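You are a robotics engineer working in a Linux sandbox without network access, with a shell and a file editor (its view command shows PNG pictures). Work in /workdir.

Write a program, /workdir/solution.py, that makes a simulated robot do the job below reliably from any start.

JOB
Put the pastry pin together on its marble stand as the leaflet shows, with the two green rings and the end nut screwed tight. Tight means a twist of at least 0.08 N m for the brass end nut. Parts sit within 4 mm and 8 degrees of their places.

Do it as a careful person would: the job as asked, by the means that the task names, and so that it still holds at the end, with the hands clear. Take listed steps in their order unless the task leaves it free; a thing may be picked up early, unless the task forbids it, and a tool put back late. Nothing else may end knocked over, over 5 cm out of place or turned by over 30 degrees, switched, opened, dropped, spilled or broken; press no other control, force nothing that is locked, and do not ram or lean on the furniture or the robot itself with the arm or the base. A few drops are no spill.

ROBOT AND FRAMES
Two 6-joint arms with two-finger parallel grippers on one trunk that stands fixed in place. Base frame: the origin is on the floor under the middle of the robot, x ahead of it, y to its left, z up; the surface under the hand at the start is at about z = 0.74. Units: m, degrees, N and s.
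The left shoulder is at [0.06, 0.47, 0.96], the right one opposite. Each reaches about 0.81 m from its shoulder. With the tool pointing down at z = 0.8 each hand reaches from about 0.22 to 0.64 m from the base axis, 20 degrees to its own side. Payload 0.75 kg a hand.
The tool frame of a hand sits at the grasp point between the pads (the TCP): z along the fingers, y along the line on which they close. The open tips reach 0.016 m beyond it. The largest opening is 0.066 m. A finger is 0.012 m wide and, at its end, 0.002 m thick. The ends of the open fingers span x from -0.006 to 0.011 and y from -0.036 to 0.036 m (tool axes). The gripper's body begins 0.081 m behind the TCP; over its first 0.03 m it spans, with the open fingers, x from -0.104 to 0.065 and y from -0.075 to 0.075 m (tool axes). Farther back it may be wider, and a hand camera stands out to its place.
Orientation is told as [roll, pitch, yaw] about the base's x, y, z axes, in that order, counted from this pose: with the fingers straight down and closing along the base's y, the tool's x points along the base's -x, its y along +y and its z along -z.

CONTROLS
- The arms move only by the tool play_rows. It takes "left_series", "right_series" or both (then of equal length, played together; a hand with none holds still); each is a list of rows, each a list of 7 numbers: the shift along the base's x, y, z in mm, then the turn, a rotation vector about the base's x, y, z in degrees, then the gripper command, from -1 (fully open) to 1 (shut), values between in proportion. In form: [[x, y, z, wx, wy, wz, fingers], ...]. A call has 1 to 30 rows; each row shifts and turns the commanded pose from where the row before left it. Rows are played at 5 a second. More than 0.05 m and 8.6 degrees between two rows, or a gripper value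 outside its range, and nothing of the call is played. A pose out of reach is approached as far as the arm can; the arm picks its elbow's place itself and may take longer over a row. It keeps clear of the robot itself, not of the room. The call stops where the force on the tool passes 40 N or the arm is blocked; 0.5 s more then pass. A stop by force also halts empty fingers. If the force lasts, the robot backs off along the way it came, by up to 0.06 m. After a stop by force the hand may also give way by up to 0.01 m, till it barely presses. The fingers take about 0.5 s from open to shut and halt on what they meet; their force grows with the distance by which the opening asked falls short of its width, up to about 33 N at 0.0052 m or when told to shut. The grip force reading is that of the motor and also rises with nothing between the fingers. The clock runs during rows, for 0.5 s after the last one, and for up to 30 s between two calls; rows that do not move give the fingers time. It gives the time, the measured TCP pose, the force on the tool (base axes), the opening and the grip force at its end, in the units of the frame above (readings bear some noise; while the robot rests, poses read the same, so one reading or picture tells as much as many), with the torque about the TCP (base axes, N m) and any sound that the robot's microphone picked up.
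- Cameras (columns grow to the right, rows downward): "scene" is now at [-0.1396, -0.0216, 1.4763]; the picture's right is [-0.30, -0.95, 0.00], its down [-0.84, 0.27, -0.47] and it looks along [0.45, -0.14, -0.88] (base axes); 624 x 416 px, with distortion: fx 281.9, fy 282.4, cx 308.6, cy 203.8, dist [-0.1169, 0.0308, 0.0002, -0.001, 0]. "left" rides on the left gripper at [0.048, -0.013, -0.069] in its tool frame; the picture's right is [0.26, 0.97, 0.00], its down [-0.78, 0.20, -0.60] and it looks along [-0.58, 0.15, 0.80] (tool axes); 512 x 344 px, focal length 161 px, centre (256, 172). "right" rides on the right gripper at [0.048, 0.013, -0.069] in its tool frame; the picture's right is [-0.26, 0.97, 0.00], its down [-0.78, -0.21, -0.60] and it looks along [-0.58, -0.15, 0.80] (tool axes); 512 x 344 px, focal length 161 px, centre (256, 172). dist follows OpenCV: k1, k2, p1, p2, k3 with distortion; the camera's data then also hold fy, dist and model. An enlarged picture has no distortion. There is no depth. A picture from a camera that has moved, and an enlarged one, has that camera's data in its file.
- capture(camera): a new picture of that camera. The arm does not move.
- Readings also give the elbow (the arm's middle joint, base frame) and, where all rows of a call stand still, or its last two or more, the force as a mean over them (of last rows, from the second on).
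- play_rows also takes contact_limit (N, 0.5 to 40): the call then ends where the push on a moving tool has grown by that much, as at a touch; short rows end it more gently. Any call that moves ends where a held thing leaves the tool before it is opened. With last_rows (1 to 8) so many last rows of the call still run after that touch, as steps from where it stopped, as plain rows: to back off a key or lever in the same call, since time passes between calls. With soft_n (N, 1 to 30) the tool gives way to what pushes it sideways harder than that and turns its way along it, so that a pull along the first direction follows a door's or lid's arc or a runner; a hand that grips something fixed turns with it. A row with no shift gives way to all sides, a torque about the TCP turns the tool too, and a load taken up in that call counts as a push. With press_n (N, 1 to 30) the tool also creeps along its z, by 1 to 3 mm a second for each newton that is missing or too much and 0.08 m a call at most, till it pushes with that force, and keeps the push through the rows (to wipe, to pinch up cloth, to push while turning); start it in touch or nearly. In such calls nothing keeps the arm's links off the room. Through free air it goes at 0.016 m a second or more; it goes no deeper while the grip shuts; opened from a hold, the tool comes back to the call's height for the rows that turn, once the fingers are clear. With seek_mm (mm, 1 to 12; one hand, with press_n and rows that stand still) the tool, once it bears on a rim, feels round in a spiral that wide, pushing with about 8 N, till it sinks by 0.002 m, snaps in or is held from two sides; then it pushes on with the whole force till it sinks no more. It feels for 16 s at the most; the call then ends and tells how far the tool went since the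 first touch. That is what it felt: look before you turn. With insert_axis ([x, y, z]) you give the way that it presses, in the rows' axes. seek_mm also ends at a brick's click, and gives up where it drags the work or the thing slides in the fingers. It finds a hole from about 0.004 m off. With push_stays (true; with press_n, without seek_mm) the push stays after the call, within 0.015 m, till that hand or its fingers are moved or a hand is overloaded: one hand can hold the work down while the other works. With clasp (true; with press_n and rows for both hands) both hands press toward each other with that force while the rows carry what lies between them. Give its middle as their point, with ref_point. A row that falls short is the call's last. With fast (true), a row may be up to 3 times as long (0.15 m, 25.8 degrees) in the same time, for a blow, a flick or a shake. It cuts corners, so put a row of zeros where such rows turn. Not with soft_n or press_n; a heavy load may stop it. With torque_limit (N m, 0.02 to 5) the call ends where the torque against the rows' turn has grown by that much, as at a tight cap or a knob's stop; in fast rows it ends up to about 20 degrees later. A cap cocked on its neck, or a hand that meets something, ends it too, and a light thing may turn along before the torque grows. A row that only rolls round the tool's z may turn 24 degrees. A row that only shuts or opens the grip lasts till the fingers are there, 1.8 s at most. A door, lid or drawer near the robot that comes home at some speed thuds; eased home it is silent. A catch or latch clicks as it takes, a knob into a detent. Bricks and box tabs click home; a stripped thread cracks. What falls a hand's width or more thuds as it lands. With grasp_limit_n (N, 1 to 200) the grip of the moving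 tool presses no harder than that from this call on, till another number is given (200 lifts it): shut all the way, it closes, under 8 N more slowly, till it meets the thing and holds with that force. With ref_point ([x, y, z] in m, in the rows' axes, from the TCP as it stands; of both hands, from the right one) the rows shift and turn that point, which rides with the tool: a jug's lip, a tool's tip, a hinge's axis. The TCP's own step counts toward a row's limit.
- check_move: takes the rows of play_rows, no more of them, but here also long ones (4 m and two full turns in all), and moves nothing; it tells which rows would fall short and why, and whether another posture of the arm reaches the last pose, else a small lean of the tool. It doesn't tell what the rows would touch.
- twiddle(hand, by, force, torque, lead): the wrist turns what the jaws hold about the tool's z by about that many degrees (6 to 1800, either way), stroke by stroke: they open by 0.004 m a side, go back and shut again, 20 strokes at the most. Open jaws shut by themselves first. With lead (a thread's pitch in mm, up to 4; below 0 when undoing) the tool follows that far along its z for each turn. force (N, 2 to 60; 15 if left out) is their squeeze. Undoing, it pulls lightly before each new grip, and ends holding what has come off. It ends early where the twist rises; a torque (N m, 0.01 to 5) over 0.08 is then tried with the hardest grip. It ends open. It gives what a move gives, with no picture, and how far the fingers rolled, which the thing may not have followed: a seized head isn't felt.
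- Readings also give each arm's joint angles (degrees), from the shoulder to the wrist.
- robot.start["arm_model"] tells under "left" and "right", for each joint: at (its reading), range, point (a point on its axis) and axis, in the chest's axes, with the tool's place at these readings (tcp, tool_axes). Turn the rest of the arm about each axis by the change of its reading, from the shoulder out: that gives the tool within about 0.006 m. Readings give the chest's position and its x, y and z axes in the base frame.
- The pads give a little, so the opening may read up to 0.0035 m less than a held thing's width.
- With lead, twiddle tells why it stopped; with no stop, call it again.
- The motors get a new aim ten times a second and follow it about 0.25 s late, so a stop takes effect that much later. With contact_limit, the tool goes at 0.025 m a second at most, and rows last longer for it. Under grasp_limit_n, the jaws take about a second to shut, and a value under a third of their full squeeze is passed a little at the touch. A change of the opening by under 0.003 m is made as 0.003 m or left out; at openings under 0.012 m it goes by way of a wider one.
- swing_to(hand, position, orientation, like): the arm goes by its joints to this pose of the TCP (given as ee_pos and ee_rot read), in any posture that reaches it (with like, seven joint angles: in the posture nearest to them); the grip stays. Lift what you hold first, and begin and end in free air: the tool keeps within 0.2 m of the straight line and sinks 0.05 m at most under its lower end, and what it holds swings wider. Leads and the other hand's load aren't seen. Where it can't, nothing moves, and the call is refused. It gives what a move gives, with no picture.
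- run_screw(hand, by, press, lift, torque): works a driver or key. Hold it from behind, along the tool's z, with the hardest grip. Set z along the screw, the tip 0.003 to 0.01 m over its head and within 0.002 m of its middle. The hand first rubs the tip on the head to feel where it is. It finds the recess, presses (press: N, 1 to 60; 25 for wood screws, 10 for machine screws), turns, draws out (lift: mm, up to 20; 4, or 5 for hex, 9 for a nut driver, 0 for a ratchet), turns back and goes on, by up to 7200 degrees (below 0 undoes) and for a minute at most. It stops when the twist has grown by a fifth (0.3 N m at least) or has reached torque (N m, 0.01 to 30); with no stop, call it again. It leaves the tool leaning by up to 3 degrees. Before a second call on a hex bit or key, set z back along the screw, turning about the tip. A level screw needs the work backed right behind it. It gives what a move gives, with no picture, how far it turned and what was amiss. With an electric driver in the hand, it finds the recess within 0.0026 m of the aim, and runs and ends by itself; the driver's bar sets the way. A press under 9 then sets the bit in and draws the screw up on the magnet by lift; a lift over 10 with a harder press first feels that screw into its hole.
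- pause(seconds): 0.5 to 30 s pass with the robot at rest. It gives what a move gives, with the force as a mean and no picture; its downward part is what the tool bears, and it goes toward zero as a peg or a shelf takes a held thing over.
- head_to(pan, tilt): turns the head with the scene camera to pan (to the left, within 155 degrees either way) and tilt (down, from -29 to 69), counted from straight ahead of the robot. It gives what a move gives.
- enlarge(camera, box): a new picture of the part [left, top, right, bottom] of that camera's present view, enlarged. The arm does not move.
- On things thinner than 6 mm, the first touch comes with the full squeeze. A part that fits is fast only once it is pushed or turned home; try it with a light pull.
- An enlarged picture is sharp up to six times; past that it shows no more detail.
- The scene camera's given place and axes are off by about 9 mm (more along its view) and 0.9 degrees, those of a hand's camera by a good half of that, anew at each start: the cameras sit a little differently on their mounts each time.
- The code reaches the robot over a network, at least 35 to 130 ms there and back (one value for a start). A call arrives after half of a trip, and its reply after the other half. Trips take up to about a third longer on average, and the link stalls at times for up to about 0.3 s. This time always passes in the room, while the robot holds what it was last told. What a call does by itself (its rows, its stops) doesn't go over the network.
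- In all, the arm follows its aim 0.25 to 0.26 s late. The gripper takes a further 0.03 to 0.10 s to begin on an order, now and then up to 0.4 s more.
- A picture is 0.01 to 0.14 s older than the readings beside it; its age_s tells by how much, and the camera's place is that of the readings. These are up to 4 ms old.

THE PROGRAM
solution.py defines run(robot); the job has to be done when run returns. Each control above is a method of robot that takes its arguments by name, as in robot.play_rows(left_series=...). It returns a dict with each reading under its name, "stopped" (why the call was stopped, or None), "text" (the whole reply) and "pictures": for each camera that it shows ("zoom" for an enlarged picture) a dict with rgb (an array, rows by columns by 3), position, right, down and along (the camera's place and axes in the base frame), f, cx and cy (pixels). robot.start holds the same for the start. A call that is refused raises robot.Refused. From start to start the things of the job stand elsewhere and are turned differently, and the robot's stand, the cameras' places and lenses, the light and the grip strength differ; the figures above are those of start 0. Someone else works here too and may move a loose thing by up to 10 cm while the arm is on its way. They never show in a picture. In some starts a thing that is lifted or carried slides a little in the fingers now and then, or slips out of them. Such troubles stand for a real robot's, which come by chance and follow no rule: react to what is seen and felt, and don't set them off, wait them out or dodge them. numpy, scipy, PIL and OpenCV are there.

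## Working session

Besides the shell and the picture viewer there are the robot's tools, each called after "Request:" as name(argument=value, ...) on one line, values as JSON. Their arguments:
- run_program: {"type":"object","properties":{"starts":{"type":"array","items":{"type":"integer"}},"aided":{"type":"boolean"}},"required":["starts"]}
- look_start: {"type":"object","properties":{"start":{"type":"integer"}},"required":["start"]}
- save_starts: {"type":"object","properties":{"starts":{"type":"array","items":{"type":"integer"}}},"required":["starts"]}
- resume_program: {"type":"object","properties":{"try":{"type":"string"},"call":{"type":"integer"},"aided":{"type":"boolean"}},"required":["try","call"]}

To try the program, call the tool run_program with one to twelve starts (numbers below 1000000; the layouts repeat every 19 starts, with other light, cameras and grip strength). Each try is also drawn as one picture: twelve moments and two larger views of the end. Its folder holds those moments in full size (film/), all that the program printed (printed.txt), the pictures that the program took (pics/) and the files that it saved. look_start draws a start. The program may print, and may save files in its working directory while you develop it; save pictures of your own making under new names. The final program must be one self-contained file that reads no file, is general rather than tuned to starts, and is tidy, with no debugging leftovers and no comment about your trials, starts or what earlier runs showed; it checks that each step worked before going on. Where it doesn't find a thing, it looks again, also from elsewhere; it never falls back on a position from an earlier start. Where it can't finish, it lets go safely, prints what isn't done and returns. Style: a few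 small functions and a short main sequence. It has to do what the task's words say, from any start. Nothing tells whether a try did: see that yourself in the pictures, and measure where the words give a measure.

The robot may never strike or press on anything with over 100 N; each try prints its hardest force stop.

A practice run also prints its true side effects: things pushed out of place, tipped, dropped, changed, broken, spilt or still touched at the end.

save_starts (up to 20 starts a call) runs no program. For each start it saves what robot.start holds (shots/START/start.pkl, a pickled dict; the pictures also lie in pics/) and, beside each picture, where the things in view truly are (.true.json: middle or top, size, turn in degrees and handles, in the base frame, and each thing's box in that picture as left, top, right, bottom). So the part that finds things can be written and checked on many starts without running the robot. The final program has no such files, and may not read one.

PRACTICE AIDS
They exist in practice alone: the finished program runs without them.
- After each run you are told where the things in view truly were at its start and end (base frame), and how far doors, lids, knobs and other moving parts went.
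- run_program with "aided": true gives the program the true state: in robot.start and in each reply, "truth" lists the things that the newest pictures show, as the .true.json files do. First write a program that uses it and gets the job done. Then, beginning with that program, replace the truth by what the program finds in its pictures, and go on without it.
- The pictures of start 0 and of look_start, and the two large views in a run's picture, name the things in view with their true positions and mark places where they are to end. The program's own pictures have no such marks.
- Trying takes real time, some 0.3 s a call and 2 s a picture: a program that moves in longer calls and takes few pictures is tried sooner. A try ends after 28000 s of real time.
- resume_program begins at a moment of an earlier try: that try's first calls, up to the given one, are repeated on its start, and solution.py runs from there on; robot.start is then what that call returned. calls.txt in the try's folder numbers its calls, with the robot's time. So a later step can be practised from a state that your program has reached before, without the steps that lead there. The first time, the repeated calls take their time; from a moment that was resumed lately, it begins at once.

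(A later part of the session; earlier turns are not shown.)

```bash
cd /workdir && cat src/c_vis.py src/d_bench.py
```

```text
# ---------------------------------------------------------------- seeing

class Thing:
    """A shape that stands in the room or rides on another thing or on an arm.

    `doubt` tells in which ways its pose may vary as it rests; it is None while the thing has to be
    searched for. `rested` is where it was picked up.
    """

    def __init__(self, name, shape=None, place=np.eye(4), on=None):
        self.name, self.shape, self.local, self.on = name, shape, place, on
        self.error, self.doubt, self.rested = np.zeros(6), None, None

    @property
    def pose(self):
        return (self.on.pose @ self.local if self.on else self.local) @ twist(self.error)

    def put(self, place, on=None):
        self.local, self.on, self.error = inv(on.pose) @ place if on else place, on, np.zeros(6)


class View:
    """A picture without distortion, and the camera that took it."""

    def __init__(self, camera, picture, screens=()):
        self.camera, self.screens, self.rgb, self.focal = camera, list(screens), picture['rgb'], picture['f']
        self.centre = np.array([picture['cx'], picture['cy']]) - 0.5
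        self.size = np.array(self.rgb.shape[1::-1])
        self.image = cv2.GaussianBlur(np.sqrt(self.rgb.astype(np.float32) + 4) * 16, (0, 0), 0.8)
        self.maps = None

    def pixels(self, points):
        return points[..., :2] / np.maximum(points[..., 2:], 1) * self.focal + self.centre

    def project(self, points):
        return self.pixels(carry(inv(self.camera.pose), points))

    def sample(self, image, points):
        column, row = (self.project(points) + 0.5).astype(int).clip(0, self.size - 1).T
        return image[row, column]

    def outline(self, thing, others, border=-4):
        """The thing's edge points that nothing hides, in its own frame, and their normals in the picture."""
        eye, place = self.camera.pose[:3, 3], thing.pose
        points, directions = thing.shape.edges(carry(inv(place), eye))
        world = carry(place, points)
        pixels = self.project(world)
        along = unit(self.project(carry(place, points + directions * 0.1)) - pixels)
        seen = (pixels > -border).all(1) & (pixels < self.size + border).all(1)
        for other in {thing, *others, *self.screens}:
            back = inv(other.pose)
            seen[seen] = ~other.shape.hides(carry(back, eye), carry(back, world[seen]))
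        return points[seen], along[seen, ::-1] * [-1, 1]

    def match(self, pixels, normals, span):
        """How far along each normal the nearest clear edge lies, and how clear it is."""
        steps = np.arange(-span - 1, span + 1.5, 0.5)
        colours = 0
        for aside in (-1.5, 0, 1.5):
            spots = (pixels + aside * normals[:, ::-1] * [1, -1])[:, None] + steps[:, None] * normals[:, None]
            colours += cv2.remap(self.image, np.float32(spots), None, cv2.INTER_LINEAR, None, cv2.BORDER_REPLICATE)
        slope = norm(colours[:, 4:] - colours[:, :-4], axis=2) / 6
        before, here, after, steps = slope[:, :-2], slope[:, 1:-1], slope[:, 2:], steps[3:-3]
        merit = (here >= after) * (here > before) * np.sqrt(here) * np.exp(-2 * (steps / span) ** 2)
        best = np.arange(len(pixels)), merit.argmax(1)
        a, b, c = before[best], here[best], after[best]
        return steps[best[1]] + 0.25 * ((a - c) / (a - 2 * b + c - 1e-6)).clip(-1, 1), (merit[best] > 0) * b * b / (b * b + 9)

    def scores(self, things, shifts):
        """How well the picture's edges suit the things at each of many shifts."""
        if self.maps is None:
            across, down = [cv2.Sobel(self.image, cv2.CV_32F, *d, scale=1 / 8) for d in ((1, 0), (0, 1))]
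            self.maps = []
            for c, s in np.float32([(np.cos(a), np.sin(a)) for a in np.arange(12) * np.pi / 12]):
                edge = (norm(across * c + down * s, axis=2) - 1.5 * norm(down * c - across * s, axis=2)).clip(0)
                edge = cv2.GaussianBlur(cv2.dilate(edge / (edge + 4), np.ones((5, 5))), (0, 0), 1.7)
                self.maps.append(np.pad(edge, 1, constant_values=0.2))
        back = inv(self.camera.pose)
        shifts = np.float32(shifts @ back[:3, :3].T).T
        marks = []
        for thing in things:
            points, normals = self.outline(thing, things, border=200)
            marks += zip(carry(back @ thing.pose, points), np.arctan2(normals[:, 1], normals[:, 0]))
        marks, total = marks[::len(marks) // 130 + 1], np.zeros(shifts.shape[1])
        for point, angle in marks:
            moved = shifts + np.float32(point)[:, None]
            spots = moved[:2] * (self.focal / moved[2].clip(1)) + np.float32(self.centre[:, None] + 1.5)
            column, row = spots.astype(int).clip(0, self.size[:, None] + 1)
            total += self.maps[round(angle * 12 / np.pi) % 12][row, column]
        return total / max(len(marks), 1)


def fit(view, things, free, guess=None, spans=(9, 6, 4, 2.5, 2)):
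    """Adjust the errors of `free` ({owner: covariance}) until the things' edges lie on the picture's.

    `guess` moves all the things roughly to where they are seen. Returns the share of their
    edges that is found in the picture, and the covariance that is left.
    """
    start = np.concatenate([owner.error for owner in free])
    values, vectors = np.linalg.eigh(block_diag(*free.values()))
    basis = vectors[:, values > 1e-9] * np.sqrt(values[values > 1e-9])
    ends = np.cumsum([len(owner.error) for owner in free])

    def pixels(x, outlines, move=np.eye(4)):
        for owner, error in zip(free, np.split(start + basis @ x, ends)):
            owner.error = error
        return view.project(np.vstack([carry(move @ t.pose, o[0]) for t, o in zip(things, outlines)]))

    x = np.zeros(basis.shape[1])
    for k, span in enumerate(spans if guess is None else (50, *spans)):
        outlines = [view.outline(thing, things) for thing in things]
        now, normals = pixels(x, outlines), np.vstack([o[1] for o in outlines])
        if len(now) < 15:
            return 0, None
        if k == 0 and guess is not None:
            miss, weight = ((pixels(x, outlines, guess) - now) * normals).sum(1), np.ones(len(now))
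        else:
            miss, weight = view.match(now, normals, span)
        slope = np.array([((pixels(x + d, outlines) - now) * normals).sum(1) for d in np.eye(len(x)) * 1e-3]).T * 1e3
        step = 0 * x
        for softness in (2, 4, 4, 4):
            weighted = slope.T * weight / (1 + ((miss - slope @ step) * softness / span) ** 2) / 4
            information = weighted @ slope + np.eye(len(x))
            step = np.linalg.solve(information, weighted @ miss - x)
        x = x + step
        pixels(x, outlines)
    return (weight * (abs(miss) < 1.1)).sum() / max(len(miss), 30), basis @ inv(information) @ basis.T


def enlarged(robot, name, lens, points, most):
    """An enlarged picture of the points (given in the camera's frame); lens is a plain picture."""
    size = np.array(lens['rgb'].shape[1::-1])
    flat = points[:, :2] / points[:, 2:].clip(10)
    flat = flat * (1 + lens.get('dist', [0])[0] * (flat ** 2).sum(1, keepdims=True).clip(0, 1))
    spots = (flat * lens['f'] + [lens['cx'], lens['cy']]).clip(0, size)
    half = size / 2 * np.clip(max(np.ptp(spots, axis=0) / size), 1 / most, 1)
    middle = ((spots.max(0) + spots.min(0)) / 2).clip(half, size - half)
    box = [int(edge) for edge in np.r_[middle - half, middle + half]]
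    return robot.enlarge(camera=name, box=box)['pictures']['zoom']


def joined(pictures):
    """One wide picture out of several enlarged ones of the same view."""
    focal = pictures[0]['f']
    corners = np.vstack([(np.array([(0, 0), p['rgb'].shape[1::-1]]) - [p['cx'], p['cy']]) * focal / p['f'] for p in pictures])
    centre, size = -corners.min(0), np.ptp(corners, axis=0).astype(int)
    rgb = np.zeros((size[1], size[0], 3), np.uint8)
    for border in (cv2.BORDER_REPLICATE, cv2.BORDER_TRANSPARENT):
        for p in pictures:
            scale = focal / p['f']
            warp = np.c_[np.eye(2) * scale, centre - 0.5 - scale * (np.array([p['cx'], p['cy']]) - 0.5)]
            cv2.warpAffine(p['rgb'], warp, tuple(size.tolist()), rgb, borderMode=border)
    return {'rgb': rgb, 'f': focal, 'cx': centre[0], 'cy': centre[1]}


# ---------------------------------------------------------------- what stands where

AXIS_HEIGHT = 49.9
SURVEYED = grid(np.arange(-210, 211, 3), np.arange(-450, 451, 3), [0])
LEVEL = spread(9, 0.5, 9, 0.3, 3, 0)
UPRIGHT = spread(9, 9, 0.3, 0.3, 0.3, 0)
FALLEN = spread(9, 3, 9, 3, 5, 0)
ASKEW = spread(6, 6, 5, 7, 7, 0)
SLIDING = spread(0.4, 0.4, 1, 0.25, 0.25, 0)
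NUDGED = spread(1, 0, 1, 0, 0.5, 0)
HEAD_ERROR = spread(9, 9, 9, 0.9, 0.9, 0.9)
TINTS = {'green ring': lambda green, blue, light: (green > 0.45) & (green - blue > 0.3),
         'loose handle': lambda green, blue, light: (light < -0.3) & (green < 0.1),
         'end nut': lambda green, blue, light: (blue < -0.3) & (green > -0.2)}


class Bench:
    """The arms and all that is known about the table; it reaches at least to `corner`, at the near right."""

    def __init__(self, robot):
        self.robot, self.arms = robot, []
        self.left, self.right = Arm(robot, 'left', self.arms), Arm(robot, 'right', self.arms)
        self.neck = Thing('neck')
        self.head, self.lens = Thing('scene', on=self.neck), None
        self.stand, self.leaflet = Thing('stand', STAND), Thing('leaflet', LEAFLET)
        self.cradle = Thing('stand', place=shift(y=AXIS_HEIGHT), on=self.stand)
        self.barrel, self.axle = Thing('barrel', BARREL), Thing('axle', AXLE)
        self.handle, self.nut = Thing('loose handle', HANDLE), Thing('end nut', NUT)
        self.rings = [Thing('green ring', RING), Thing('green ring', RING)]
        self.parts = [self.barrel, self.axle, self.handle, self.nut, *self.rings]
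        self.things, self.clutter, self.corner = [], np.zeros((0, 3)), np.array([450, 0])
        self.torques, self.twist = [], 0

    def mounted(self):
        return [part for part in self.parts if part.on in (self.stand, self.barrel)]

    def seat(self, side, distance):
        """A place on the barrel's axis, with its z pointing outward on that side."""
        return Thing('pin', place=turn(y=90 - 90 * side) @ shift(z=distance), on=self.barrel)

    def obstacles(self, *but):
        """Points on the known things, and on the clutter."""
        known = [carry(thing.pose, thing.shape.cloud) for thing in self.things if thing not in but]
        return np.vstack([np.zeros((0, 3)), *known]), self.clutter

    def turn_head(self, tilt):
        self.robot.head_to(pan=0, tilt=tilt)
        self.lens = picture = self.robot.capture(camera='scene')['pictures']['scene']
        axes = Rotation.from_matrix(np.c_[picture['right'], picture['down'], picture['along']])
        self.neck.put(pose(np.array(picture['position']) * 1000, axes.as_matrix()))

    def scene_view(self, *regions):
        """A picture from the head that takes in all these sets of points."""
        back = inv(self.head.pose)
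        return View(self.head, joined([enlarged(self.robot, 'scene', self.lens, carry(back, points), 6) for points in regions]))

    def table_view(self):
        return self.scene_view(*[grid([260, 640], span, [TABLE, TABLE + 60]) for span in ([-440, 20], [-20, 440])])

    def survey(self):
        """Find the large things from the head; they also set the camera's pose right."""
        view, self.things = self.table_view(), []
        found = self.search(view, self.stand, spread(9, 14, 9, 0, 3, 0))
        level = shift(z=TABLE - self.stand.pose[2, 3])
        self.stand.put(level @ self.stand.pose)
        self.head.put((level if found else np.eye(4)) @ self.head.pose, self.neck)
        if not (found and self.search(view, self.barrel) and self.search(view, self.axle)):
            self.things = []
            raise Trouble('the stand, the barrel or the axle is not found')
        fit(view, self.things, {self.head: HEAD_ERROR, self.stand: spread(9, 0, 9, 0, 3, 0), self.barrel: LEVEL, self.axle: LEVEL})
        self.search(view, self.leaflet)

    def refresh(self):
        """See whether all is still where it was; look for what is not, with the hands' cameras too."""
        view, steps = self.table_view(), np.arange(-6, 6.1, 1.5)
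        for thing in [self.stand, *self.parts]:
            if thing.on is None:
                view.screens, doubt = self.things, NUDGED * 9 if thing is self.stand else thing.doubt
                if doubt is None or not self.measure(view, [thing], {thing: doubt}, grid(steps, steps, [0]), least=0.6):
                    self.find(view, thing)
        if self.mounted():
            seen = self.inspect()
            for part in self.mounted():
                if part not in seen or part in self.rings and share(view, part, self.tinted(view, part)) < 0.3:
                    self.find(view, part)
        self.map_clutter(view)
        self.corner = np.min([self.corner] + [part.pose[:2, 3] for part in self.parts], axis=0)

    def find(self, view, thing):
        table = SURVEYED[::50] + [450, 0, TABLE]
        if not (self.search(view, thing) or any(self.search(arm.view(table), thing) for arm in self.arms if arm.calibrated)):
            raise Trouble(f'the {thing.name} is not found')

    def resting_poses(self, thing):
        """The ways in which the thing may rest, the usual one first, with how each may vary."""
        across, around = range(63, 118, 3), range(0, 360, 4)
        if thing is self.stand:
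            return [([lying(450, 0, 0, h) for h in across], LEVEL)]
        if thing is self.leaflet:
            return [([lying(*self.stand.pose[:2, 3] + [110, 0], 0, h) for h in across], LEVEL)]
        if thing is self.barrel:
            return [([lying(450, 0, 41, h) for h in across], LEVEL),
                    ([lying(450, 0, 26, h) for h in around[:45]], FALLEN),
                    ([lying(450, 0, 54, h) @ turn(x=lean) for h in across for lean in (-10, 0, 10)], ASKEW)]
        if thing is self.axle:
            return [([lying(450, 0, 26, h - 180) @ shift(z=95) for h in across], LEVEL),
                    ([lying(450, 0, 15, h) @ turn(x=-3.3) @ shift(z=95) for h in around], FALLEN)]
        bottom, radius = thing.shape.outer[0]
        ways = [([shift(450, 0, TABLE - bottom)], UPRIGHT)]
        if thing in self.rings:
            return ways + [([lying(450, 0, 12, h) @ turn(x=-lean) for h in around[::10] for lean in (55, 70, 82)], ASKEW)]
        return ways + [([lying(450, 0, radius, h) @ turn(x=5.5 * (thing is self.handle)) for h in around[::3]], FALLEN)]

    def search(self, view, thing, doubt=None):
        """Look for the thing all over the table."""
        others = [other for other in self.things if other not in (thing, self.leaflet)]
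        tinted, before, tried = self.tinted(view, thing), (thing.pose, thing.on), [(0.45, None, None)]
        nearby, steps = cv2.dilate(cv2.blur(tinted, (15, 15)), np.ones((31, 31))).clip(0, 0.35), np.arange(-6, 6.1, 1.5)
        region = SURVEYED / 3 if thing is self.leaflet else SURVEYED
        for rank, (places, usual) in enumerate(self.resting_poses(thing)):
            scores, view.screens = [], []
            for place in places:
                thing.put(place)
                spots = carry(place, thing.shape.corners.mean(0)) + region
                scores.append(view.scores([thing], region) * view.sample(nearby, spots))
            scores, view.screens = np.array(scores), others
            for _ in range(6):
                k, spot = np.unravel_index(scores.argmax(), scores.shape)
                scores[:, norm(region - region[spot], axis=1) < 15] = 0
                thing.put(pose(region[spot]) @ places[k])
                if not any(overlap(thing, other) for other in others):
                    quality = self.measure(view, [thing], {thing: usual if doubt is None else doubt}, grid(steps, steps, [0]))
                    quality *= min(1, share(view, thing, tinted) / 0.45)
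                    tried.append((quality - 0.05 * (rank > 0), thing.pose, usual))
            merit, place, usual = max(tried, key=lambda entry: entry[0])
            if merit > 0.72:
                break
        if place is None:
            thing.put(*before)
            return False
        thing.put(place)
        thing.doubt = usual
        self.things += [thing] * (thing not in self.things)
        return True

    @staticmethod
    def tinted(view, thing):
        """Which pixels have the thing's colour, judged against the table's."""
        if thing.name not in TINTS:
            return np.ones(view.rgb.shape[:2], np.float32)
        red, green, blue = np.log(cv2.GaussianBlur(view.rgb, (0, 0), 1) + 6.0).transpose(2, 0, 1)
        table = SURVEYED[::50] * 0.65 + [470, 40, TABLE]
        return np.float32(TINTS[thing.name](*[c - np.median(view.sample(c, table)) for c in (green - red, blue - green, green)]))

    def map_clutter(self, view):
        """Take every sharp edge that no known thing explains for something low that stands there."""
        slope = norm(np.dstack([cv2.Sobel(view.image, cv2.CV_32F, *d, scale=1 / 8) for d in ((1, 0), (0, 1))]), axis=2)
        for thing in self.things:
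            slope[cv2.dilate(silhouette(view, thing), np.ones((11, 11))) > 0] = 0
        spots = grid(np.arange(240, 660, 7), np.arange(-480, 481, 7), [TABLE])
        spots = spots[view.sample(cv2.dilate(slope, np.ones((7, 7))), spots) > 9]
        self.clutter = np.vstack([spots + [0, 0, height] for height in (12, 29)])

    def inspect(self, *held):
        """Measure from the head how far the parts on the pin, and these held ones, lie along it; returns those seen."""
        parts = self.mounted()
        view = self.scene_view(np.vstack([carry(t.pose, t.shape.corners * 1.1) for t in (self.stand, *parts, *held)]))
        view.screens, steps = self.things + self.left.hand() + self.right.hand(), np.arange(-12, 12.1, 0.75)
        view.camera = Thing('scene', place=self.head.pose)
        if not self.measure(view, [self.stand], {view.camera: HEAD_ERROR / 4}, grid(steps, steps, [0])):
            raise Trouble('the head does not see the stand')

        def seen(part, reach):
            along = np.arange(-reach, reach + 0.1, 0.75)[:, None] * self.stand.pose[:3, 2]
            return self.measure(view, [part] + [ring for ring in self.rings if ring.on is part], {part: SLIDING * reach}, along)

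        return [part for part in (*parts, *held) if seen(part, 12) or part is self.barrel and seen(part, 45)]

    def look(self, arm, things, free, reach=5, focus=None, turns=(0,)):
        """Measure things with the hand's camera; this corrects both their poses and the arm's."""
        if focus is None:
            focus = np.vstack([carry(thing.pose, thing.shape.corners) for thing in things])
        view = arm.view((focus[:, None] + grid(*[[-reach - 8, reach + 8]] * 2, [0])).reshape(-1, 3), self.things)
        if arm.load:
            self.see_load(view, arm)
        steps = np.arange(-reach, reach + 0.1, 1 + reach / 40)
        shifts = grid(steps, steps, np.linspace(-1, 1, 5) * min(reach, 5 + reach / 5))
        return self.measure(view, things, {arm: arm.doubt, **free}, shifts, pivots(pose(things[0].pose[:3, 3]) @ turn(x=90), turns))

    def see_load(self, view, arm):
        """Measure how the load has slid and swung between the fingers; of the axle only the near end shows."""
        shown = Thing('axle', AXLE_END, on=self.axle) if arm.load is self.axle else arm.load
        swing = min(2.5, 330 / np.ptp(shown.shape.corners, axis=0).max())
        for reach, least in ((3, 0.6), (10, 0.45)):
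            steps = np.arange(-reach, reach + 0.1)
            shifts, moves = grid(steps, [-1, 0, 1], steps) @ arm.pose[:3, :3].T, pivots(arm.pose @ shift(z=arm.grip.depth), steps * swing)
            if self.measure(view, [shown], {arm.load: arm.grip.slack * reach / 3}, shifts, moves, least):
                return
        raise Trouble(f'the {arm.load.name} is not seen in the hand')

    @staticmethod
    def measure(view, things, free, shifts, moves=(np.eye(4),), least=0.45):
        """Search the shifts after each of the moves, and fit from the best.

        Returns the fit's quality; a poor fit is undone and gives 0.
        """
        before, eye, found = {owner: owner.error for owner in free}, view.camera, []
        for move in moves:
            view.camera = Thing('trial', place=inv(move) @ eye.pose)
            scores = view.scores(things, shifts @ move[:3, :3])
            found.append((scores.max(), pose(shifts[scores.argmax()]) @ move))
        view.camera = eye
        quality, doubt = fit(view, things, free, max(found, key=lambda entry: entry[0])[1])
        for owner in free:
            if quality < least:
                owner.error = before[owner]
            elif isinstance(owner, Arm):
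                owner.doubt = doubt[:15, :15]
            else:
                owner.put(owner.pose, owner.on)
        return quality * (quality >= least)


def offset(thing, seat):
    """The thing's place as seen from its seat."""
    return carry(inv(seat.pose), thing.pose[:3, 3])


def overlap(thing, other):
    if other.shape is STAND:
        return STAND.distances(carry(inv(other.pose) @ thing.pose, thing.shape.cloud)).min() < -4
    return norm(offset(thing, other)) < (45 if thing.shape is other.shape else 25)


def silhouette(view, thing):
    mask = np.zeros(view.rgb.shape[:2], np.uint8)
    corners = view.project(carry(thing.pose, thing.shape.corners)).clip(0, view.size - 1).astype(np.int32)
    return cv2.fillConvexPoly(mask, cv2.convexHull(corners), 1)


def share(view, thing, mask):
    """How much of the thing's silhouette lies in the mask."""
    return mask[silhouette(view, thing) > 0].mean()


# ---------------------------------------------------------------- planning

ROOM = np.array([8, 8, 20, 20, 20, 20])


def hold(station, tilt, pinch=(2, 0, 12)):
    """A part's pose in the tool that pinches its axis at `station`, leaning from it by `tilt`."""
    return pose(pinch) @ turn(x=180) @ turn(y=tilt) @ shift(z=-station)


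def clearance(tool, points, *solids):
    """The room round each piece of the solids, which are given in the tool's frame."""
    near = carry(inv(tool), points[norm(points - tool[:3, 3], axis=1) < 270])
    return np.concatenate([solid.distances(near) for solid in solids])


def heights(tool, solid):
    """How high each piece of the solid is above the table or the robot's own deck."""
    pieces = [carry(tool, piece).T for piece in solid.pieces]
    return np.array([(z - np.where(x < DECK_FRONT, DECK_TOP, TABLE)).min() for x, _, z in pieces])


def cost(arm, tool, fingers, obstacles):
    """How cramped and how strained the arm is with its tool at this pose."""
    q = arm.solve(tool)
    if q is None or heights(tool, BULK).min() < 8:
        return np.inf
    known, clutter = [clearance(tool, points, fingers, BULK) for points in obstacles]
    known[2:] = np.minimum(known[2:], heights(tool, BULK))
    crowding = [((ROOM - room).clip(0) ** 2).sum() / 10 + 30 * (room < 1).sum() for room in (known, clutter)]
    strain = np.array([45 - q[2], 56 - 2 * q[4], abs(q[3]) - 140, abs(q[5]) - 145]).clip(0)
    return crowding[0] + crowding[1] / 4 + (strain ** 2).sum() / 25 + norm(q - arm.home) / 100


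def best_spin(arm, places, held, obstacles, opening=66, step=10):
    """The cheapest turn about the part's axis for taking it through the places, and its cost."""
    fingers, costs = finger_shape(opening), []
    for spin in range(0, 360, step):
        tools = [place @ turn(z=spin) @ inv(held) for place in places]
        reached = all(arm.solve(tool) is not None and arm.solve(lifted(tool, 50)) is not None for tool in tools)
        costs.append((max(cost(arm, tool, fingers, obstacles) for tool in tools) if reached else np.inf, spin))
    return min(costs)


def lifted(tool, rise):
    """The tool's pose moved upward, square to the line on which the fingers close."""
    return pose(unit([0, 0, 1] - tool[2, 1] * tool[:3, 1]) * rise) @ tool


def travel(bench, arm, target):
    """Swing the arm to the target on the lowest way that keeps clear of things."""
    goal, points = arm.solve(target), np.vstack(bench.obstacles(arm.load))
    if goal is None:
        raise Trouble(f'the {arm.name} arm cannot reach its goal')
    solids = [finger_shape(arm.opening), BULK] + ([arm.burden()] if arm.load else [])

    def room(q):
        tool = arm.tool_at(q)
        return min(clearance(tool, points, *solids).min(), *[heights(tool, solid).min() for solid in solids])

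    def raised(tool, rise):
        inward = unit(([380, 280 * arm.side, 0] - tool[:3, 3]) * [1, 1, 0])
        return arm.solve(pose(inward * rise / 3 + [0, 0, rise]) @ tool)

    enough, ways = min(30, room(arm.joints) - 3, room(goal) - 3), []
    for rises in sorted(grid(*[[0, 40, 90, 160]] * 2), key=sum):
        stops = [raised(tool, rise) for tool, rise in zip((arm.pose, target), rises) if rise]
        if all(stop is not None for stop in stops):
            path = arm.sweep(stops + [goal])
            ways.append((min(map(room, path)), path))
            if ways[-1][0] >= enough:
                break
    arm.follow(max(ways, key=lambda way: way[0])[1])


def go_home(bench, arm):
    if norm(arm.joints - arm.home) > 5:
        travel(bench, arm, arm.tool_at(arm.home))
        arm.swing_home()


# ---------------------------------------------------------------- calibration

def calibrate_camera(arm):
    """Find how the hand's camera sits on its mount from where it sees the fingers."""
    for opening in (66, 40, 55):
        arm.set_fingers(opening)
        view = View(arm.camera, arm.robot.capture(camera=arm.name)['pictures'][arm.name])
        arm.camera.local = twist(CAMERA_MOUNT[arm.name])
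        for reach, tilt in ((16, 0), (12, 0), (8, 0), (2, 0.5)):
            free, shifts = {arm.camera: spread(7, 7, 7, *[tilt] * 3)}, grid(*[np.linspace(-reach, reach, 21)] * 3)
            quality = Bench.measure(view, [arm.fingers()], free, shifts, least=0.1)
        if quality > 0.7:
            return
    raise Trouble(f'the {arm.name} camera does not show the fingers')


def viewpoints(bench, arm):
    """Poses of the tool, well clear of things, from which its camera sees the stand."""
    centre, obstacles, fingers = shift(*bench.stand.pose[:2, 3], TABLE + 25), bench.obstacles(), finger_shape(66)
    tools = []
    for distance in (115, 160, 210):
        for tilt, spin in grid([-45, -25, 20, 35, 50], range(0, 360, 15)):
            tool = centre @ turn(z=spin) @ inv(hold(0, tilt, (10, 0, distance)))
            if cost(arm, tool, fingers, obstacles) < 12 and clearance(tool, np.vstack(obstacles), fingers, BULK).min() > 38:
                tools.append(tool)
        if len(tools) > 14:
            break
    return tools


def calibrate_joints(bench, arm):
    """Look at the stand and the barrel from postures that differ as much as they can."""
    arm.error, arm.doubt = np.zeros(15), ARM_ERROR
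    marks, tools = {thing: thing.pose for thing in (bench.stand, bench.barrel)}, viewpoints(bench, arm)
    visited, seen = [arm.home], 0
    while seen < 4:
        tools = [tool for tool in tools if arm.solve(tool) is not None]
        if not tools or len(visited) > seen + 2:
            raise Trouble(f'the {arm.name} hand does not see the stand and the barrel')
        apart = [min(norm((arm.solve(tool) - q) * [3, 2, 2, 1, 1, 0.7]) for q in visited) for tool in tools]
        travel(bench, arm, tools.pop(np.argmax(apart) if seen else np.argmin(apart)))
        visited.append(arm.joints)
        reach, turns = (28, (-3, 0, 3)) if seen else (50, (-7, -3.5, 0, 3.5, 7))
        seen += bench.look(arm, list(marks), {bench.barrel: spread(1.5, 1.5, 1.5, 0.3, 0.5, 0)}, reach, turns=turns) > 0
    go_home(bench, arm)
    bench.refresh()
    if any(norm(gap(before, thing.pose)[:3]) > 7 for thing, before in marks.items()):
        raise Trouble('the stand or the barrel was moved meanwhile')
    arm.calibrated = True
```

```bash
cd /workdir && cat src/e_task.py
```

```text
# ---------------------------------------------------------------- handling

class Grip:
    """A way to hold a part that is `width` wide at `station`; `penalty` counts against choosing it."""

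    def __init__(self, station, tilt, depth, width, opening, penalty=0):
        self.pose = hold(station, tilt, (3, 0, depth))
        self.depth, self.width, self.opening, self.penalty = depth, width, opening, penalty
        lever = np.eye(6)
        lever[0, 4], lever[1, 3] = np.radians([-station, station])
        self.slack = lever @ spread(2, 0.6, 2, 0.5, 3, 0) @ lever.T


BARREL_GRIPS = [Grip(0, tilt, 5, 48, 66) for tilt in (72, 90, 108, -72, -90, -108)]
RING_GRIP = Grip(3, 30, 12, 56, 66)
ROD_GRIPS = [Grip(-28, tilt, 5, 8, 34, abs(tilt - 90) / 5) for tilt in (90, 70, 110)]
HANDLE_GRIPS = [Grip(56, 50, 8, 25, 50)] + [Grip(40, tilt, 8, 25, 50, 15) for tilt in (50, 70, 90, 110)]
NUT_GRIPS = [Grip(6.3, 35, 12, 26, 48)] + [Grip(6.3, tilt, 12, 26, 48, 10) for tilt in (15, 60, 85)]
TURNING_GRIPS = [Grip(50, tilt, 8, 25, 40) for tilt in (95, 80, 65, 50)]
PRESSING_GRIPS = [Grip(0, tilt, 15.5, 12, 40, (50 - tilt) / 2) for tilt in (50, 30)]
RING_SEAT, FLANGE_SEAT, NUT_SEAT, ROD_LENGTH = 84.5, 90, 160, 260


class Course:
    """The tool's poses that keep a grip lined up with a thing while its measured pose changes."""

    def __init__(self, bench, arm, goal, grip, outs=(0,), part=None):
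        self.arm, self.goal, self.grip = arm, goal, grip
        places = [goal.pose @ shift(z=out) for out in outs]
        obstacles = bench.obstacles(arm.load, goal, part, *(bench.mounted() if goal.on else ()))
        self.cost, self.spin = best_spin(arm, places, grip.pose, obstacles, grip.opening)
        self.cost += grip.penalty

    def at(self, out=0, rise=0):
        if self.cost == np.inf:
            raise Trouble(f'the {self.arm.name} hand cannot reach the {self.goal.name}')
        held = inv(self.arm.pose) @ self.arm.load.pose if self.arm.load else self.grip.pose
        return lifted(self.goal.pose @ shift(z=out) @ turn(z=self.spin) @ inv(held), rise)


def easiest(courses):
    return min(courses, key=lambda course: course.cost)


def see_pin(bench, arm, reach, focus=None):
    """Measure the stand and all that lies on it with the hand's camera."""
    free = {bench.stand: NUDGED, **{part: SLIDING for part in bench.mounted()}}
    if not bench.look(arm, list(free), free, reach, focus):
        raise Trouble(f'the {arm.name} hand does not see the stand')


def shut(arm, grip, part):
    arm.grip = grip
    arm.set_fingers(0)
    if not arm.holds():
        raise Trouble(f'the {arm.name} hand has not got the {part.name}')


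def grasp(bench, course):
    """Bring the open fingers round a part from above, looking at it on the way, and shut them."""
    arm, part = course.arm, course.goal
    doubt, part.doubt = part.doubt, None
    arm.set_fingers(course.grip.opening)
    travel(bench, arm, course.at(rise=50))
    for reach, rise, within in ((20, 22, 3), (5, 0, 1.3)):
        if part.on:
            see_pin(bench, arm, reach / 2)
        elif not bench.look(arm, [part], {part: doubt}, reach):
            raise Trouble(f'the {part.name} is not where it was')
        arm.settle(course.at(rise=rise), within, stride=7)
    shut(arm, course.grip, part)


def take_up(arm, part):
    part.put(arm.pose @ arm.grip.pose, arm)
    arm.load = part


def pick(bench, course):
    """Grip a part and lift it, first drawing it aside if something overhangs it."""
    arm, part = course.arm, course.goal
    grasp(bench, course)
    part.rested = part.pose
    take_up(arm, part)
    start, load, points = arm.pose, arm.burden(), bench.obstacles(part)[0]

    def room(aside):
        way = [pose([*aside * k, rise]) @ start for k, rise in ((0.5, 6), (1, 11), (1, 25), (1, 40))]
        return min(6, *[clearance(tool, points, load).min() for tool in way])

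    aside = max(sorted(grid(*[range(-60, 61, 15)] * 2), key=norm), key=room)
    for rise in (11, 40) if aside.any() else (40,):
        arm.line(pose([*aside, rise]) @ start, stride=8)


def fetch(bench, part, arms, grips, seat, outs):
    """Pick the part up, held so that it can go to its seat; returns its course there."""
    ways = [(Course(bench, arm, part, grip), Course(bench, arm, seat, grip, outs, part)) for arm in arms for grip in grips]
    there, onward = min(ways, key=lambda way: way[0].cost + way[1].cost)
    onward.at()
    pick(bench, there)
    return onward


def leave_on(arm, support):
    """From now on the load is borne by this thing, or by the table if there is none."""
    arm.load.put(arm.load.pose, support)
    arm.load = arm.way_back = None


def open_hand(arm):
    arm.relax()
    arm.set_fingers(arm.grip.opening)


def line_up(bench, course, out, rises, see=None, within=1.0):
    """Bring the held part in line with its seat, `out` mm short of it, looking from each height on the way."""
    arm, focus = course.arm, carry(course.goal.pose, grid([-35, 35], [-35, 35], [out - 30, out]))
    travel(bench, arm, course.at(out + 8, rises[0]))
    for reach, rise in zip((10, 4, 4), [*rises[1:], 0]):
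        see() if see else see_pin(bench, arm, reach, focus)
        arm.settle(course.at(out + rise / 4, rise), 3 if rise else within, stride=8)
    arm.way_back = arm.pose


def advance(arm, part, seat, out, stride=3):
    """Move the hand straight along the pin until the part that it grips should be `out` mm from its seat."""
    arm.line(pose(seat.pose[:3, 2] * (out - offset(part, seat)[2])) @ arm.pose, stride, learn=False)


def check_seated(bench, part, seat, within):
    """Have the head see that the part is this near to its seat; returns how far it still has to go."""
    if part not in bench.inspect(*[part] * (part.on in bench.arms)) or norm(offset(part, seat)[:2]) > 6:
        raise Trouble(f'the {part.name} is not seen in line with its seat')
    if offset(part, seat)[2] > within:
        raise Trouble(f'the {part.name} has not gone onto its seat')
    return offset(part, seat)[2]


def back_off(arm):
    """Draw a load back that is not yet borne by the pin, and let go of all else."""
    if arm.load and not arm.holds():
        leave_on(arm, None)
    if arm.command == 1 and not arm.load:
        open_hand(arm)
    target, arm.way_back = arm.way_back, None
    if target is not None:
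        arm.line(target, stride=6, learn=False)


def withdraw(bench, arm):
    """Bring the hand home empty."""
    back_off(arm)
    if arm.load:
        put_down(bench, arm)
    if arm.pose[2, 3] < TABLE + 90 and arm.solve(lifted(arm.pose, 50)) is not None:
        arm.line(lifted(arm.pose, 50))
    go_home(bench, arm)


def in_the_way(bench, part, margin=0):
    """Whether a part on the table is under the pin, or where the hands have to work at its ends."""
    across, _, along = offset(part, bench.cradle)
    return abs(along) < (120 if part.shape is RING else 340) and abs(across) < margin + (95 if part.shape is HANDLE else 65)


def put_down(bench, arm):
    """Set a long load back where it was taken from, and a small one on a free spot out of the way."""
    part = arm.load
    spots = [Thing('table', part.shape, part.rested)]
    if part not in (bench.barrel, bench.axle):
        taken = cKDTree(np.vstack(bench.obstacles(part))[:, :2])
        sideways = np.arange(0, 400 if arm is bench.left else -bench.corner[1], 15) * arm.side
        places = grid(np.arange(bench.corner[0] + 10, 620, 15), sideways, [part.rested[2, 3]])
        spots = [Thing('table', part.shape, pose(place, part.rested[:3, :3])) for place in places]
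        spots = [spot for spot in spots if not in_the_way(bench, spot, 15)]
        spots.sort(key=lambda spot: -taken.query(carry(spot.pose, part.shape.cloud)[:, :2])[0].min().clip(0, 45)
                   + norm(spot.pose[:3, 3] - part.rested[:3, 3]) / 20)
    course = easiest(Course(bench, arm, spot, arm.grip) for spot in spots[:8])
    travel(bench, arm, course.at(rise=40))
    arm.settle(course.at(rise=5), within=2, stride=6)
    arm.line(course.at(rise=-1.5), stride=2, learn=False)
    leave_on(arm, None)
    open_hand(arm)


def hand_over(bench, giver, taker):
    """Pass the ring from one hand to the other, whose fingers take it crosswise from behind."""
    taker.set_fingers(66)
    ring, fingers, obstacles, ways = giver.load, finger_shape(66), bench.obstacles(giver.load), []
    for x, y, spin, quarter in grid([330, 380, 430], [-60, 0, 60], np.arange(0, 360, 15), [-90, 90]):
        place = lying(x, y, 140, 90 * giver.side) @ turn(z=spin)
        tools = [place @ inv(RING_GRIP.pose), place @ turn(z=quarter) @ turn(y=180) @ inv(RING_GRIP.pose)]
        ways.append((sum(cost(arm, tool, fingers, obstacles) for arm, tool in zip((giver, taker), tools)), tools[0], quarter))
    _, tool, quarter = min(ways, key=lambda way: way[0])
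    travel(bench, giver, tool)
    giver.relax()

    def behind(out):
        return ring.pose @ turn(z=quarter) @ turn(y=180) @ shift(z=out) @ inv(RING_GRIP.pose)

    travel(bench, taker, behind(60))
    taker.way_back = taker.pose
    for out, reach in ((18, 14), (0, 4)):
        if not bench.look(taker, [ring], {ring: spread(3, 3, 3, 1, 2, 0)}, reach):
            raise Trouble('the ring is not seen in the other hand')
        taker.settle(behind(out), within=1.3 + out / 10, stride=6)
    shut(taker, RING_GRIP, ring)
    take_up(taker, ring)
    giver.load = taker.way_back = None
    giver.way_back = shift(y=45 * giver.side) @ giver.pose
    withdraw(bench, giver)


# ---------------------------------------------------------------- the steps

ENOUGH_TWIST = 0.11
HEAD_TILTS, MOST_STEPS, MOST_SETBACKS = (46, 50, 43), 36, 12


def move_aside(bench, part, grips):
    pick(bench, easiest(Course(bench, bench.left, part, grip) for grip in grips))
    put_down(bench, bench.left)


def lay_barrel(bench):
    course = fetch(bench, bench.barrel, bench.arms, BARREL_GRIPS, bench.cradle, (0,))
    arm = course.arm
    travel(bench, arm, course.at(rise=45))
    for rise, reach in ((12, 12), (3, 4)):
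        see_pin(bench, arm, reach)
        arm.settle(course.at(rise=rise), within=1.3, stride=6)
    arm.line(course.at(rise=-1), learn=False)
    leave_on(arm, bench.stand)
    bench.barrel.put(bench.cradle.pose, bench.stand)


def centre_barrel(bench):
    """Slide the barrel, with all that is on it, to the middle of the stand."""
    excess = bench.cradle.pose[:3, 2] * offset(bench.barrel, bench.cradle)[2]
    course = easiest(Course(bench, arm, bench.barrel, grip) for arm in bench.arms for grip in BARREL_GRIPS)
    grasp(bench, course)
    course.arm.drag(-excess)
    bench.barrel.put(bench.cradle.pose, bench.stand)


def ring_on(bench, arm):
    return any(ring.on is bench.barrel and norm(offset(ring, bench.seat(arm.side, RING_SEAT))) < 8 for ring in bench.rings)


def hold_down(bench, arm):
    """Press the barrel into the stand with the fingertips, so that it cannot slide."""
    arm.set_fingers(40)
    top = Thing('barrel', place=shift(y=29) @ turn(y=90 - 90 * arm.side) @ shift(z=42), on=bench.cradle)
    course = easiest(Course(bench, arm, top, grip) for grip in PRESSING_GRIPS)
    travel(bench, arm, course.at(rise=45))
    see_pin(bench, arm, 10)
    arm.set_fingers(course.grip.width)
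    arm.settle(shift(z=6) @ course.at(), within=2, stride=7)
    arm.line(shift(z=-7) @ course.at(), stride=2, learn=False)


def fit_ring(bench, arm):
    other, seat = bench.left if arm is bench.right else bench.right, bench.seat(arm.side, RING_SEAT)
    courses = [Course(bench, hand, ring, RING_GRIP) for hand in bench.arms for ring in bench.rings if not ring.on]
    if not courses:
        raise Trouble('a ring has slid off its seat')
    pick(bench, min(courses, key=lambda course: course.cost + 15 * (course.arm is other)))
    if other.load:
        hand_over(bench, other, arm)
    course = Course(bench, arm, seat, RING_GRIP, (0, 20))
    travel(bench, arm, course.at(22, 45))
    hold_down(bench, other)
    line_up(bench, course, 14, (45, 0))
    arm.line(course.at(-1), stride=3, learn=False)
    if (short := check_seated(bench, arm.load, seat, 7)) > 1.5:
        arm.drag(-seat.pose[:3, 2] * short)
        check_seated(bench, arm.load, seat, 3.5)
    leave_on(arm, bench.barrel)


def see_axle(bench):
    """Measure the axle in the hand; the fit is repeated, as its small errors grow on the way to the tip."""
    view = bench.right.view(carry(bench.axle.pose, AXLE_END.corners * [1.3, 1.3, 0.6]))
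    for _ in range(2):
        bench.see_load(view, bench.right)


def find_bore(bench, course):
    """Put the rod's tip into the barrel; a miss is tried again a little aside."""
    arm = course.arm
    for x, y in ((0, 0), (0, 4.5), (0, -4.5), (4.5, 0), (-4.5, 0)):
        aside = pose(bench.cradle.pose[:3, :3] @ [x, y, 0])
        arm.settle(aside @ course.at(ROD_LENGTH + 3), stride=3)
        arm.line(aside @ course.at(ROD_LENGTH - 15), stride=3, learn=False)
        see_axle(bench)
        if bench.barrel in bench.inspect() and offset(bench.axle, course.goal)[2] < ROD_LENGTH - 8:
            return
        arm.line(course.at(ROD_LENGTH + 10), stride=5, learn=False)
    raise Trouble('the rod does not find the bore')


def insert_axle(bench, seat):
    """Feed the axle in, held where it balances, until the fingers are near the barrel.

    The shut fingers hide the barrel from the hand's camera, so the empty hand takes its bearings first.
    """
    arm, axle = bench.right, bench.axle
    arm.set_fingers(66)
    for out in (ROD_LENGTH / 2, ROD_LENGTH):
        travel(bench, arm, Course(bench, arm, seat, ROD_GRIPS[0], (out,)).at(out, 60))
        see_pin(bench, arm, 20)
    course = fetch(bench, axle, [arm], ROD_GRIPS, seat, (ROD_LENGTH + 5, 46))
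    travel(bench, arm, course.at(ROD_LENGTH + 18, 45))
    hold_down(bench, bench.left)
    line_up(bench, course, ROD_LENGTH + 10, (45, 0), partial(see_axle, bench), 1.5)
    find_bore(bench, course)
    for out in (190, 120, 46):
        arm.line(course.at(out), stride=6, learn=False)
        if offset(axle, seat)[2] > out + 25:
            raise Trouble('the rod jams in the barrel')
    leave_on(arm, bench.barrel)
    axle.put(seat.pose @ shift(z=offset(axle, seat)[2]), bench.barrel)
    open_hand(arm)
    arm.line(lifted(arm.pose, 50))


def rod_tip(bench):
    return Thing('rod', place=shift(z=-ROD_LENGTH) @ turn(y=180), on=bench.axle)


def take_hold(bench, arm, part, grips):
    """Grip a part that is on the pin, and hold it still."""
    grasp(bench, easiest(Course(bench, arm, part, grip) for grip in grips))
    arm.relax()


def push_home(bench, arm, part, seat):
    """Push a part that the hand grips along the pin against its seat."""
    for _ in range(2):
        arm.drag(-seat.pose[:3, 2] * max(offset(part, seat)[2], 0.5), stride=4)
        part.put(seat.pose, bench.barrel)
        if part in bench.inspect() and offset(part, seat)[2] < 2:
            return
    raise Trouble(f'the {part.name} does not go home')


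def fit_axle(bench):
    seat = bench.seat(-1, FLANGE_SEAT)
    if bench.axle in bench.mounted():
        hold_down(bench, bench.left)
    else:
        insert_axle(bench, seat)
    take_hold(bench, bench.right, bench.axle, HANDLE_GRIPS)
    push_home(bench, bench.right, bench.axle, seat)


def fit_handle(bench):
    arm, handle, seat = bench.left, bench.handle, bench.seat(1, FLANGE_SEAT)
    take_hold(bench, bench.right, bench.axle, HANDLE_GRIPS)
    if handle in bench.mounted():
        take_hold(bench, arm, handle, HANDLE_GRIPS)
    else:
        course = fetch(bench, handle, [arm], HANDLE_GRIPS, rod_tip(bench), (8, -80))
        line_up(bench, course, 7, (115,), within=1.3)
        arm.line(course.at(-18), stride=2, learn=False)
        check_seated(bench, handle, course.goal, -11)
        advance(arm, handle, seat, 15, stride=6)
        leave_on(arm, bench.barrel)
    push_home(bench, arm, handle, seat)


class Crank:
    """Turns the axle by its handle with the right hand, stroke by stroke."""

    def __init__(self, bench):
        self.bench, self.arm = bench, bench.right
        obstacles, fingers, self.stroke = bench.obstacles(bench.nut, *bench.mounted()), finger_shape(40), []
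        for grip in TURNING_GRIPS:
            run = []
            for spin in range(200, 341, 5):
                held = turn(z=spin) @ inv(grip.pose)
                run = run + [held] if cost(self.arm, self.tool(held), fingers, obstacles) < 12 else []
                if len(run) > len(self.stroke):
                    self.stroke = run
        if len(self.stroke) < 5:
            raise Trouble('the right hand has no room to turn the axle')
        self.angle, self.arm.grip = 5 * (len(self.stroke) - 1), TURNING_GRIPS[0]
        open_hand(self.arm)
        self.arm.line(self.tool(self.stroke[len(self.stroke) // 2]))
        self.swing(self.stroke[len(self.stroke) // 2:])

    def tool(self, held, out=0):
        return self.bench.cradle.pose @ turn(y=180) @ shift(z=FLANGE_SEAT + out) @ held

    def swing(self, helds, out=0, learn=True):
        path = [self.arm.solve(self.tool(held, out)) for held in helds]
        if not smooth([self.arm.joints, *path], 45):
            raise Trouble('the right hand cannot follow the turn')
        self.arm.follow(path, learn)

    def turn(self, push=0):
        """One stroke and the way back; the torque that both hands feel at its end is noted."""
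        shut(self.arm, self.arm.grip, self.bench.axle)
        self.swing(self.stroke[-2::-1], -push, learn=False)
        self.bench.torques.append(np.mean([self.felt(arm) for arm in self.bench.arms]))
        self.arm.set_fingers(self.arm.grip.opening)
        self.swing(self.stroke[1:])

    def felt(self, arm):
        """The torque about the pin's axis that the hand feels against the turning."""
        axis = self.bench.cradle.pose
        lever = np.cross((arm.pose - axis)[:3, 3] / 1000, arm.reply[arm.name + '_ft_force'])
        return (arm.reply[arm.name + '_torque'] + lever) @ axis[:3, 2] * arm.side


def start_nut(bench, crank):
    """Set the nut on the rod's tip, turn the thread in, and try it with a light pull."""
    arm, nut = bench.left, bench.nut
    shut(crank.arm, crank.arm.grip, bench.axle)
    crank.arm.relax()
    course = fetch(bench, nut, [arm], NUT_GRIPS, rod_tip(bench), (10, -10))
    line_up(bench, course, 4, (50, 25), within=0.8)
    check_seated(bench, nut, course.goal, 10)
    advance(arm, nut, course.goal, -3.5, stride=1.5)
    arm.relax()
    with suppress(Trouble):
        for _ in range(500 // crank.angle):
            crank.turn(push=1.5)
    advance(arm, nut, course.goal, 7, stride=2)
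    bench.inspect(nut)
    if offset(nut, course.goal)[2] > 1:
        raise Trouble('the thread has not taken')
    leave_on(arm, bench.barrel)


def fit_nut(bench):
    arm, nut, seat = bench.left, bench.nut, bench.seat(1, NUT_SEAT)
    take_hold(bench, bench.right, bench.axle, HANDLE_GRIPS)
    crank = Crank(bench)
    if nut in bench.mounted():
        take_hold(bench, arm, nut, NUT_GRIPS)
    else:
        start_nut(bench, crank)
    centred = pose(gap(nut.pose, bench.cradle.pose @ shift(z=NUT_SEAT))[:3]) @ arm.pose
    for part, distance in ((bench.barrel, 0), (nut, NUT_SEAT)):
        part.put(bench.cradle.pose @ shift(z=distance), part.on)
    for _ in range(3600 // crank.angle):
        if not arm.holds():
            raise Trouble('the nut has slipped from the fingers')
        if norm(gap(arm.pose, centred)[:3]) > 2:
            arm.drag(gap(arm.pose, centred)[:3])
        crank.turn()
        twists = bench.torques[-2:] - np.median(bench.torques)
        if twists.mean() > ENOUGH_TWIST:
            check_seated(bench, nut, seat, 2.5)
            bench.twist = twists.max()
            return
    raise Trouble('the nut does not get tight')


def next_step(bench):
    """What is to be done next, in the leaflet's order; None when the pin is finished."""
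    mounted = bench.mounted()

    def home(part, side):
        return bench.nut in mounted or part in mounted and norm(offset(part, bench.seat(side, FLANGE_SEAT))) < 3.5

    for arm in bench.arms:
        if not arm.calibrated:
            return f'calibrate the {arm.name} arm', partial(calibrate_joints, arm=arm)
    for part, grips, before in ((bench.handle, HANDLE_GRIPS, bench.axle), (bench.nut, NUT_GRIPS, bench.handle)):
        if before not in mounted and part not in mounted and in_the_way(bench, part):
            return f'move the {part.name} aside', partial(move_aside, part=part, grips=grips)
    if bench.barrel not in mounted:
        return 'lay the barrel on the stand', lay_barrel
    if abs(offset(bench.barrel, bench.cradle)[2]) > (1.7 if bench.twist else 9):
        return 'centre the barrel', centre_barrel
    for arm in bench.arms:
        if not ring_on(bench, arm):
            return f'fit the {arm.name} ring', partial(fit_ring, arm=arm)
    if not home(bench.axle, -1):
        return 'fit the axle', fit_axle
    if not home(bench.handle, 1):
        return 'fit the loose handle', fit_handle
    return None if bench.twist else ('screw the nut tight', fit_nut)


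def get_ready(bench):
    """Set the hands' cameras right and find the things."""
    for arm in bench.arms:
        arm.swing_home()
        calibrate_camera(arm)
    bench.survey()


def hands_home(bench):
    """A hand that steadies the pin stays until the other has backed off, and leaves before a load is set down."""
    for arm in bench.arms:
        if norm(arm.joints - arm.home) > 5:
            arm.relax()
    for arm in sorted(bench.arms, key=lambda arm: arm.way_back is None):
        back_off(arm)
    for arm in sorted(bench.arms, key=lambda arm: arm.load is not None):
        withdraw(bench, arm)


def let_go(bench):
    """Set down what is held and take the hands away, as far as that can be done."""
    for arm in bench.arms * 2:
        with suppress(Trouble, bench.robot.Refused):
            withdraw(bench, arm)


def run(robot):
    bench, task, setbacks = Bench(robot), 'find the parts', 0
    bench.turn_head(HEAD_TILTS[0])
    for _ in range(MOST_STEPS):
        try:
            if not bench.things:
                get_ready(bench)
            hands_home(bench)
            bench.refresh()
            if not (step := next_step(bench)):
                return print(f'The pin is together; the nut took a twist of {bench.twist:.2f} N m.')
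            task, action = step
            action(bench)
        except (Trouble, robot.Refused) as trouble:
            print(f'While trying to {task}: {trouble}.')
            setbacks += 1
            if setbacks == MOST_SETBACKS:
                break
            bench.turn_head(HEAD_TILTS[setbacks % len(HEAD_TILTS)])
    let_go(bench)
    print(f'Not done: {task}, and the steps after it.')
```

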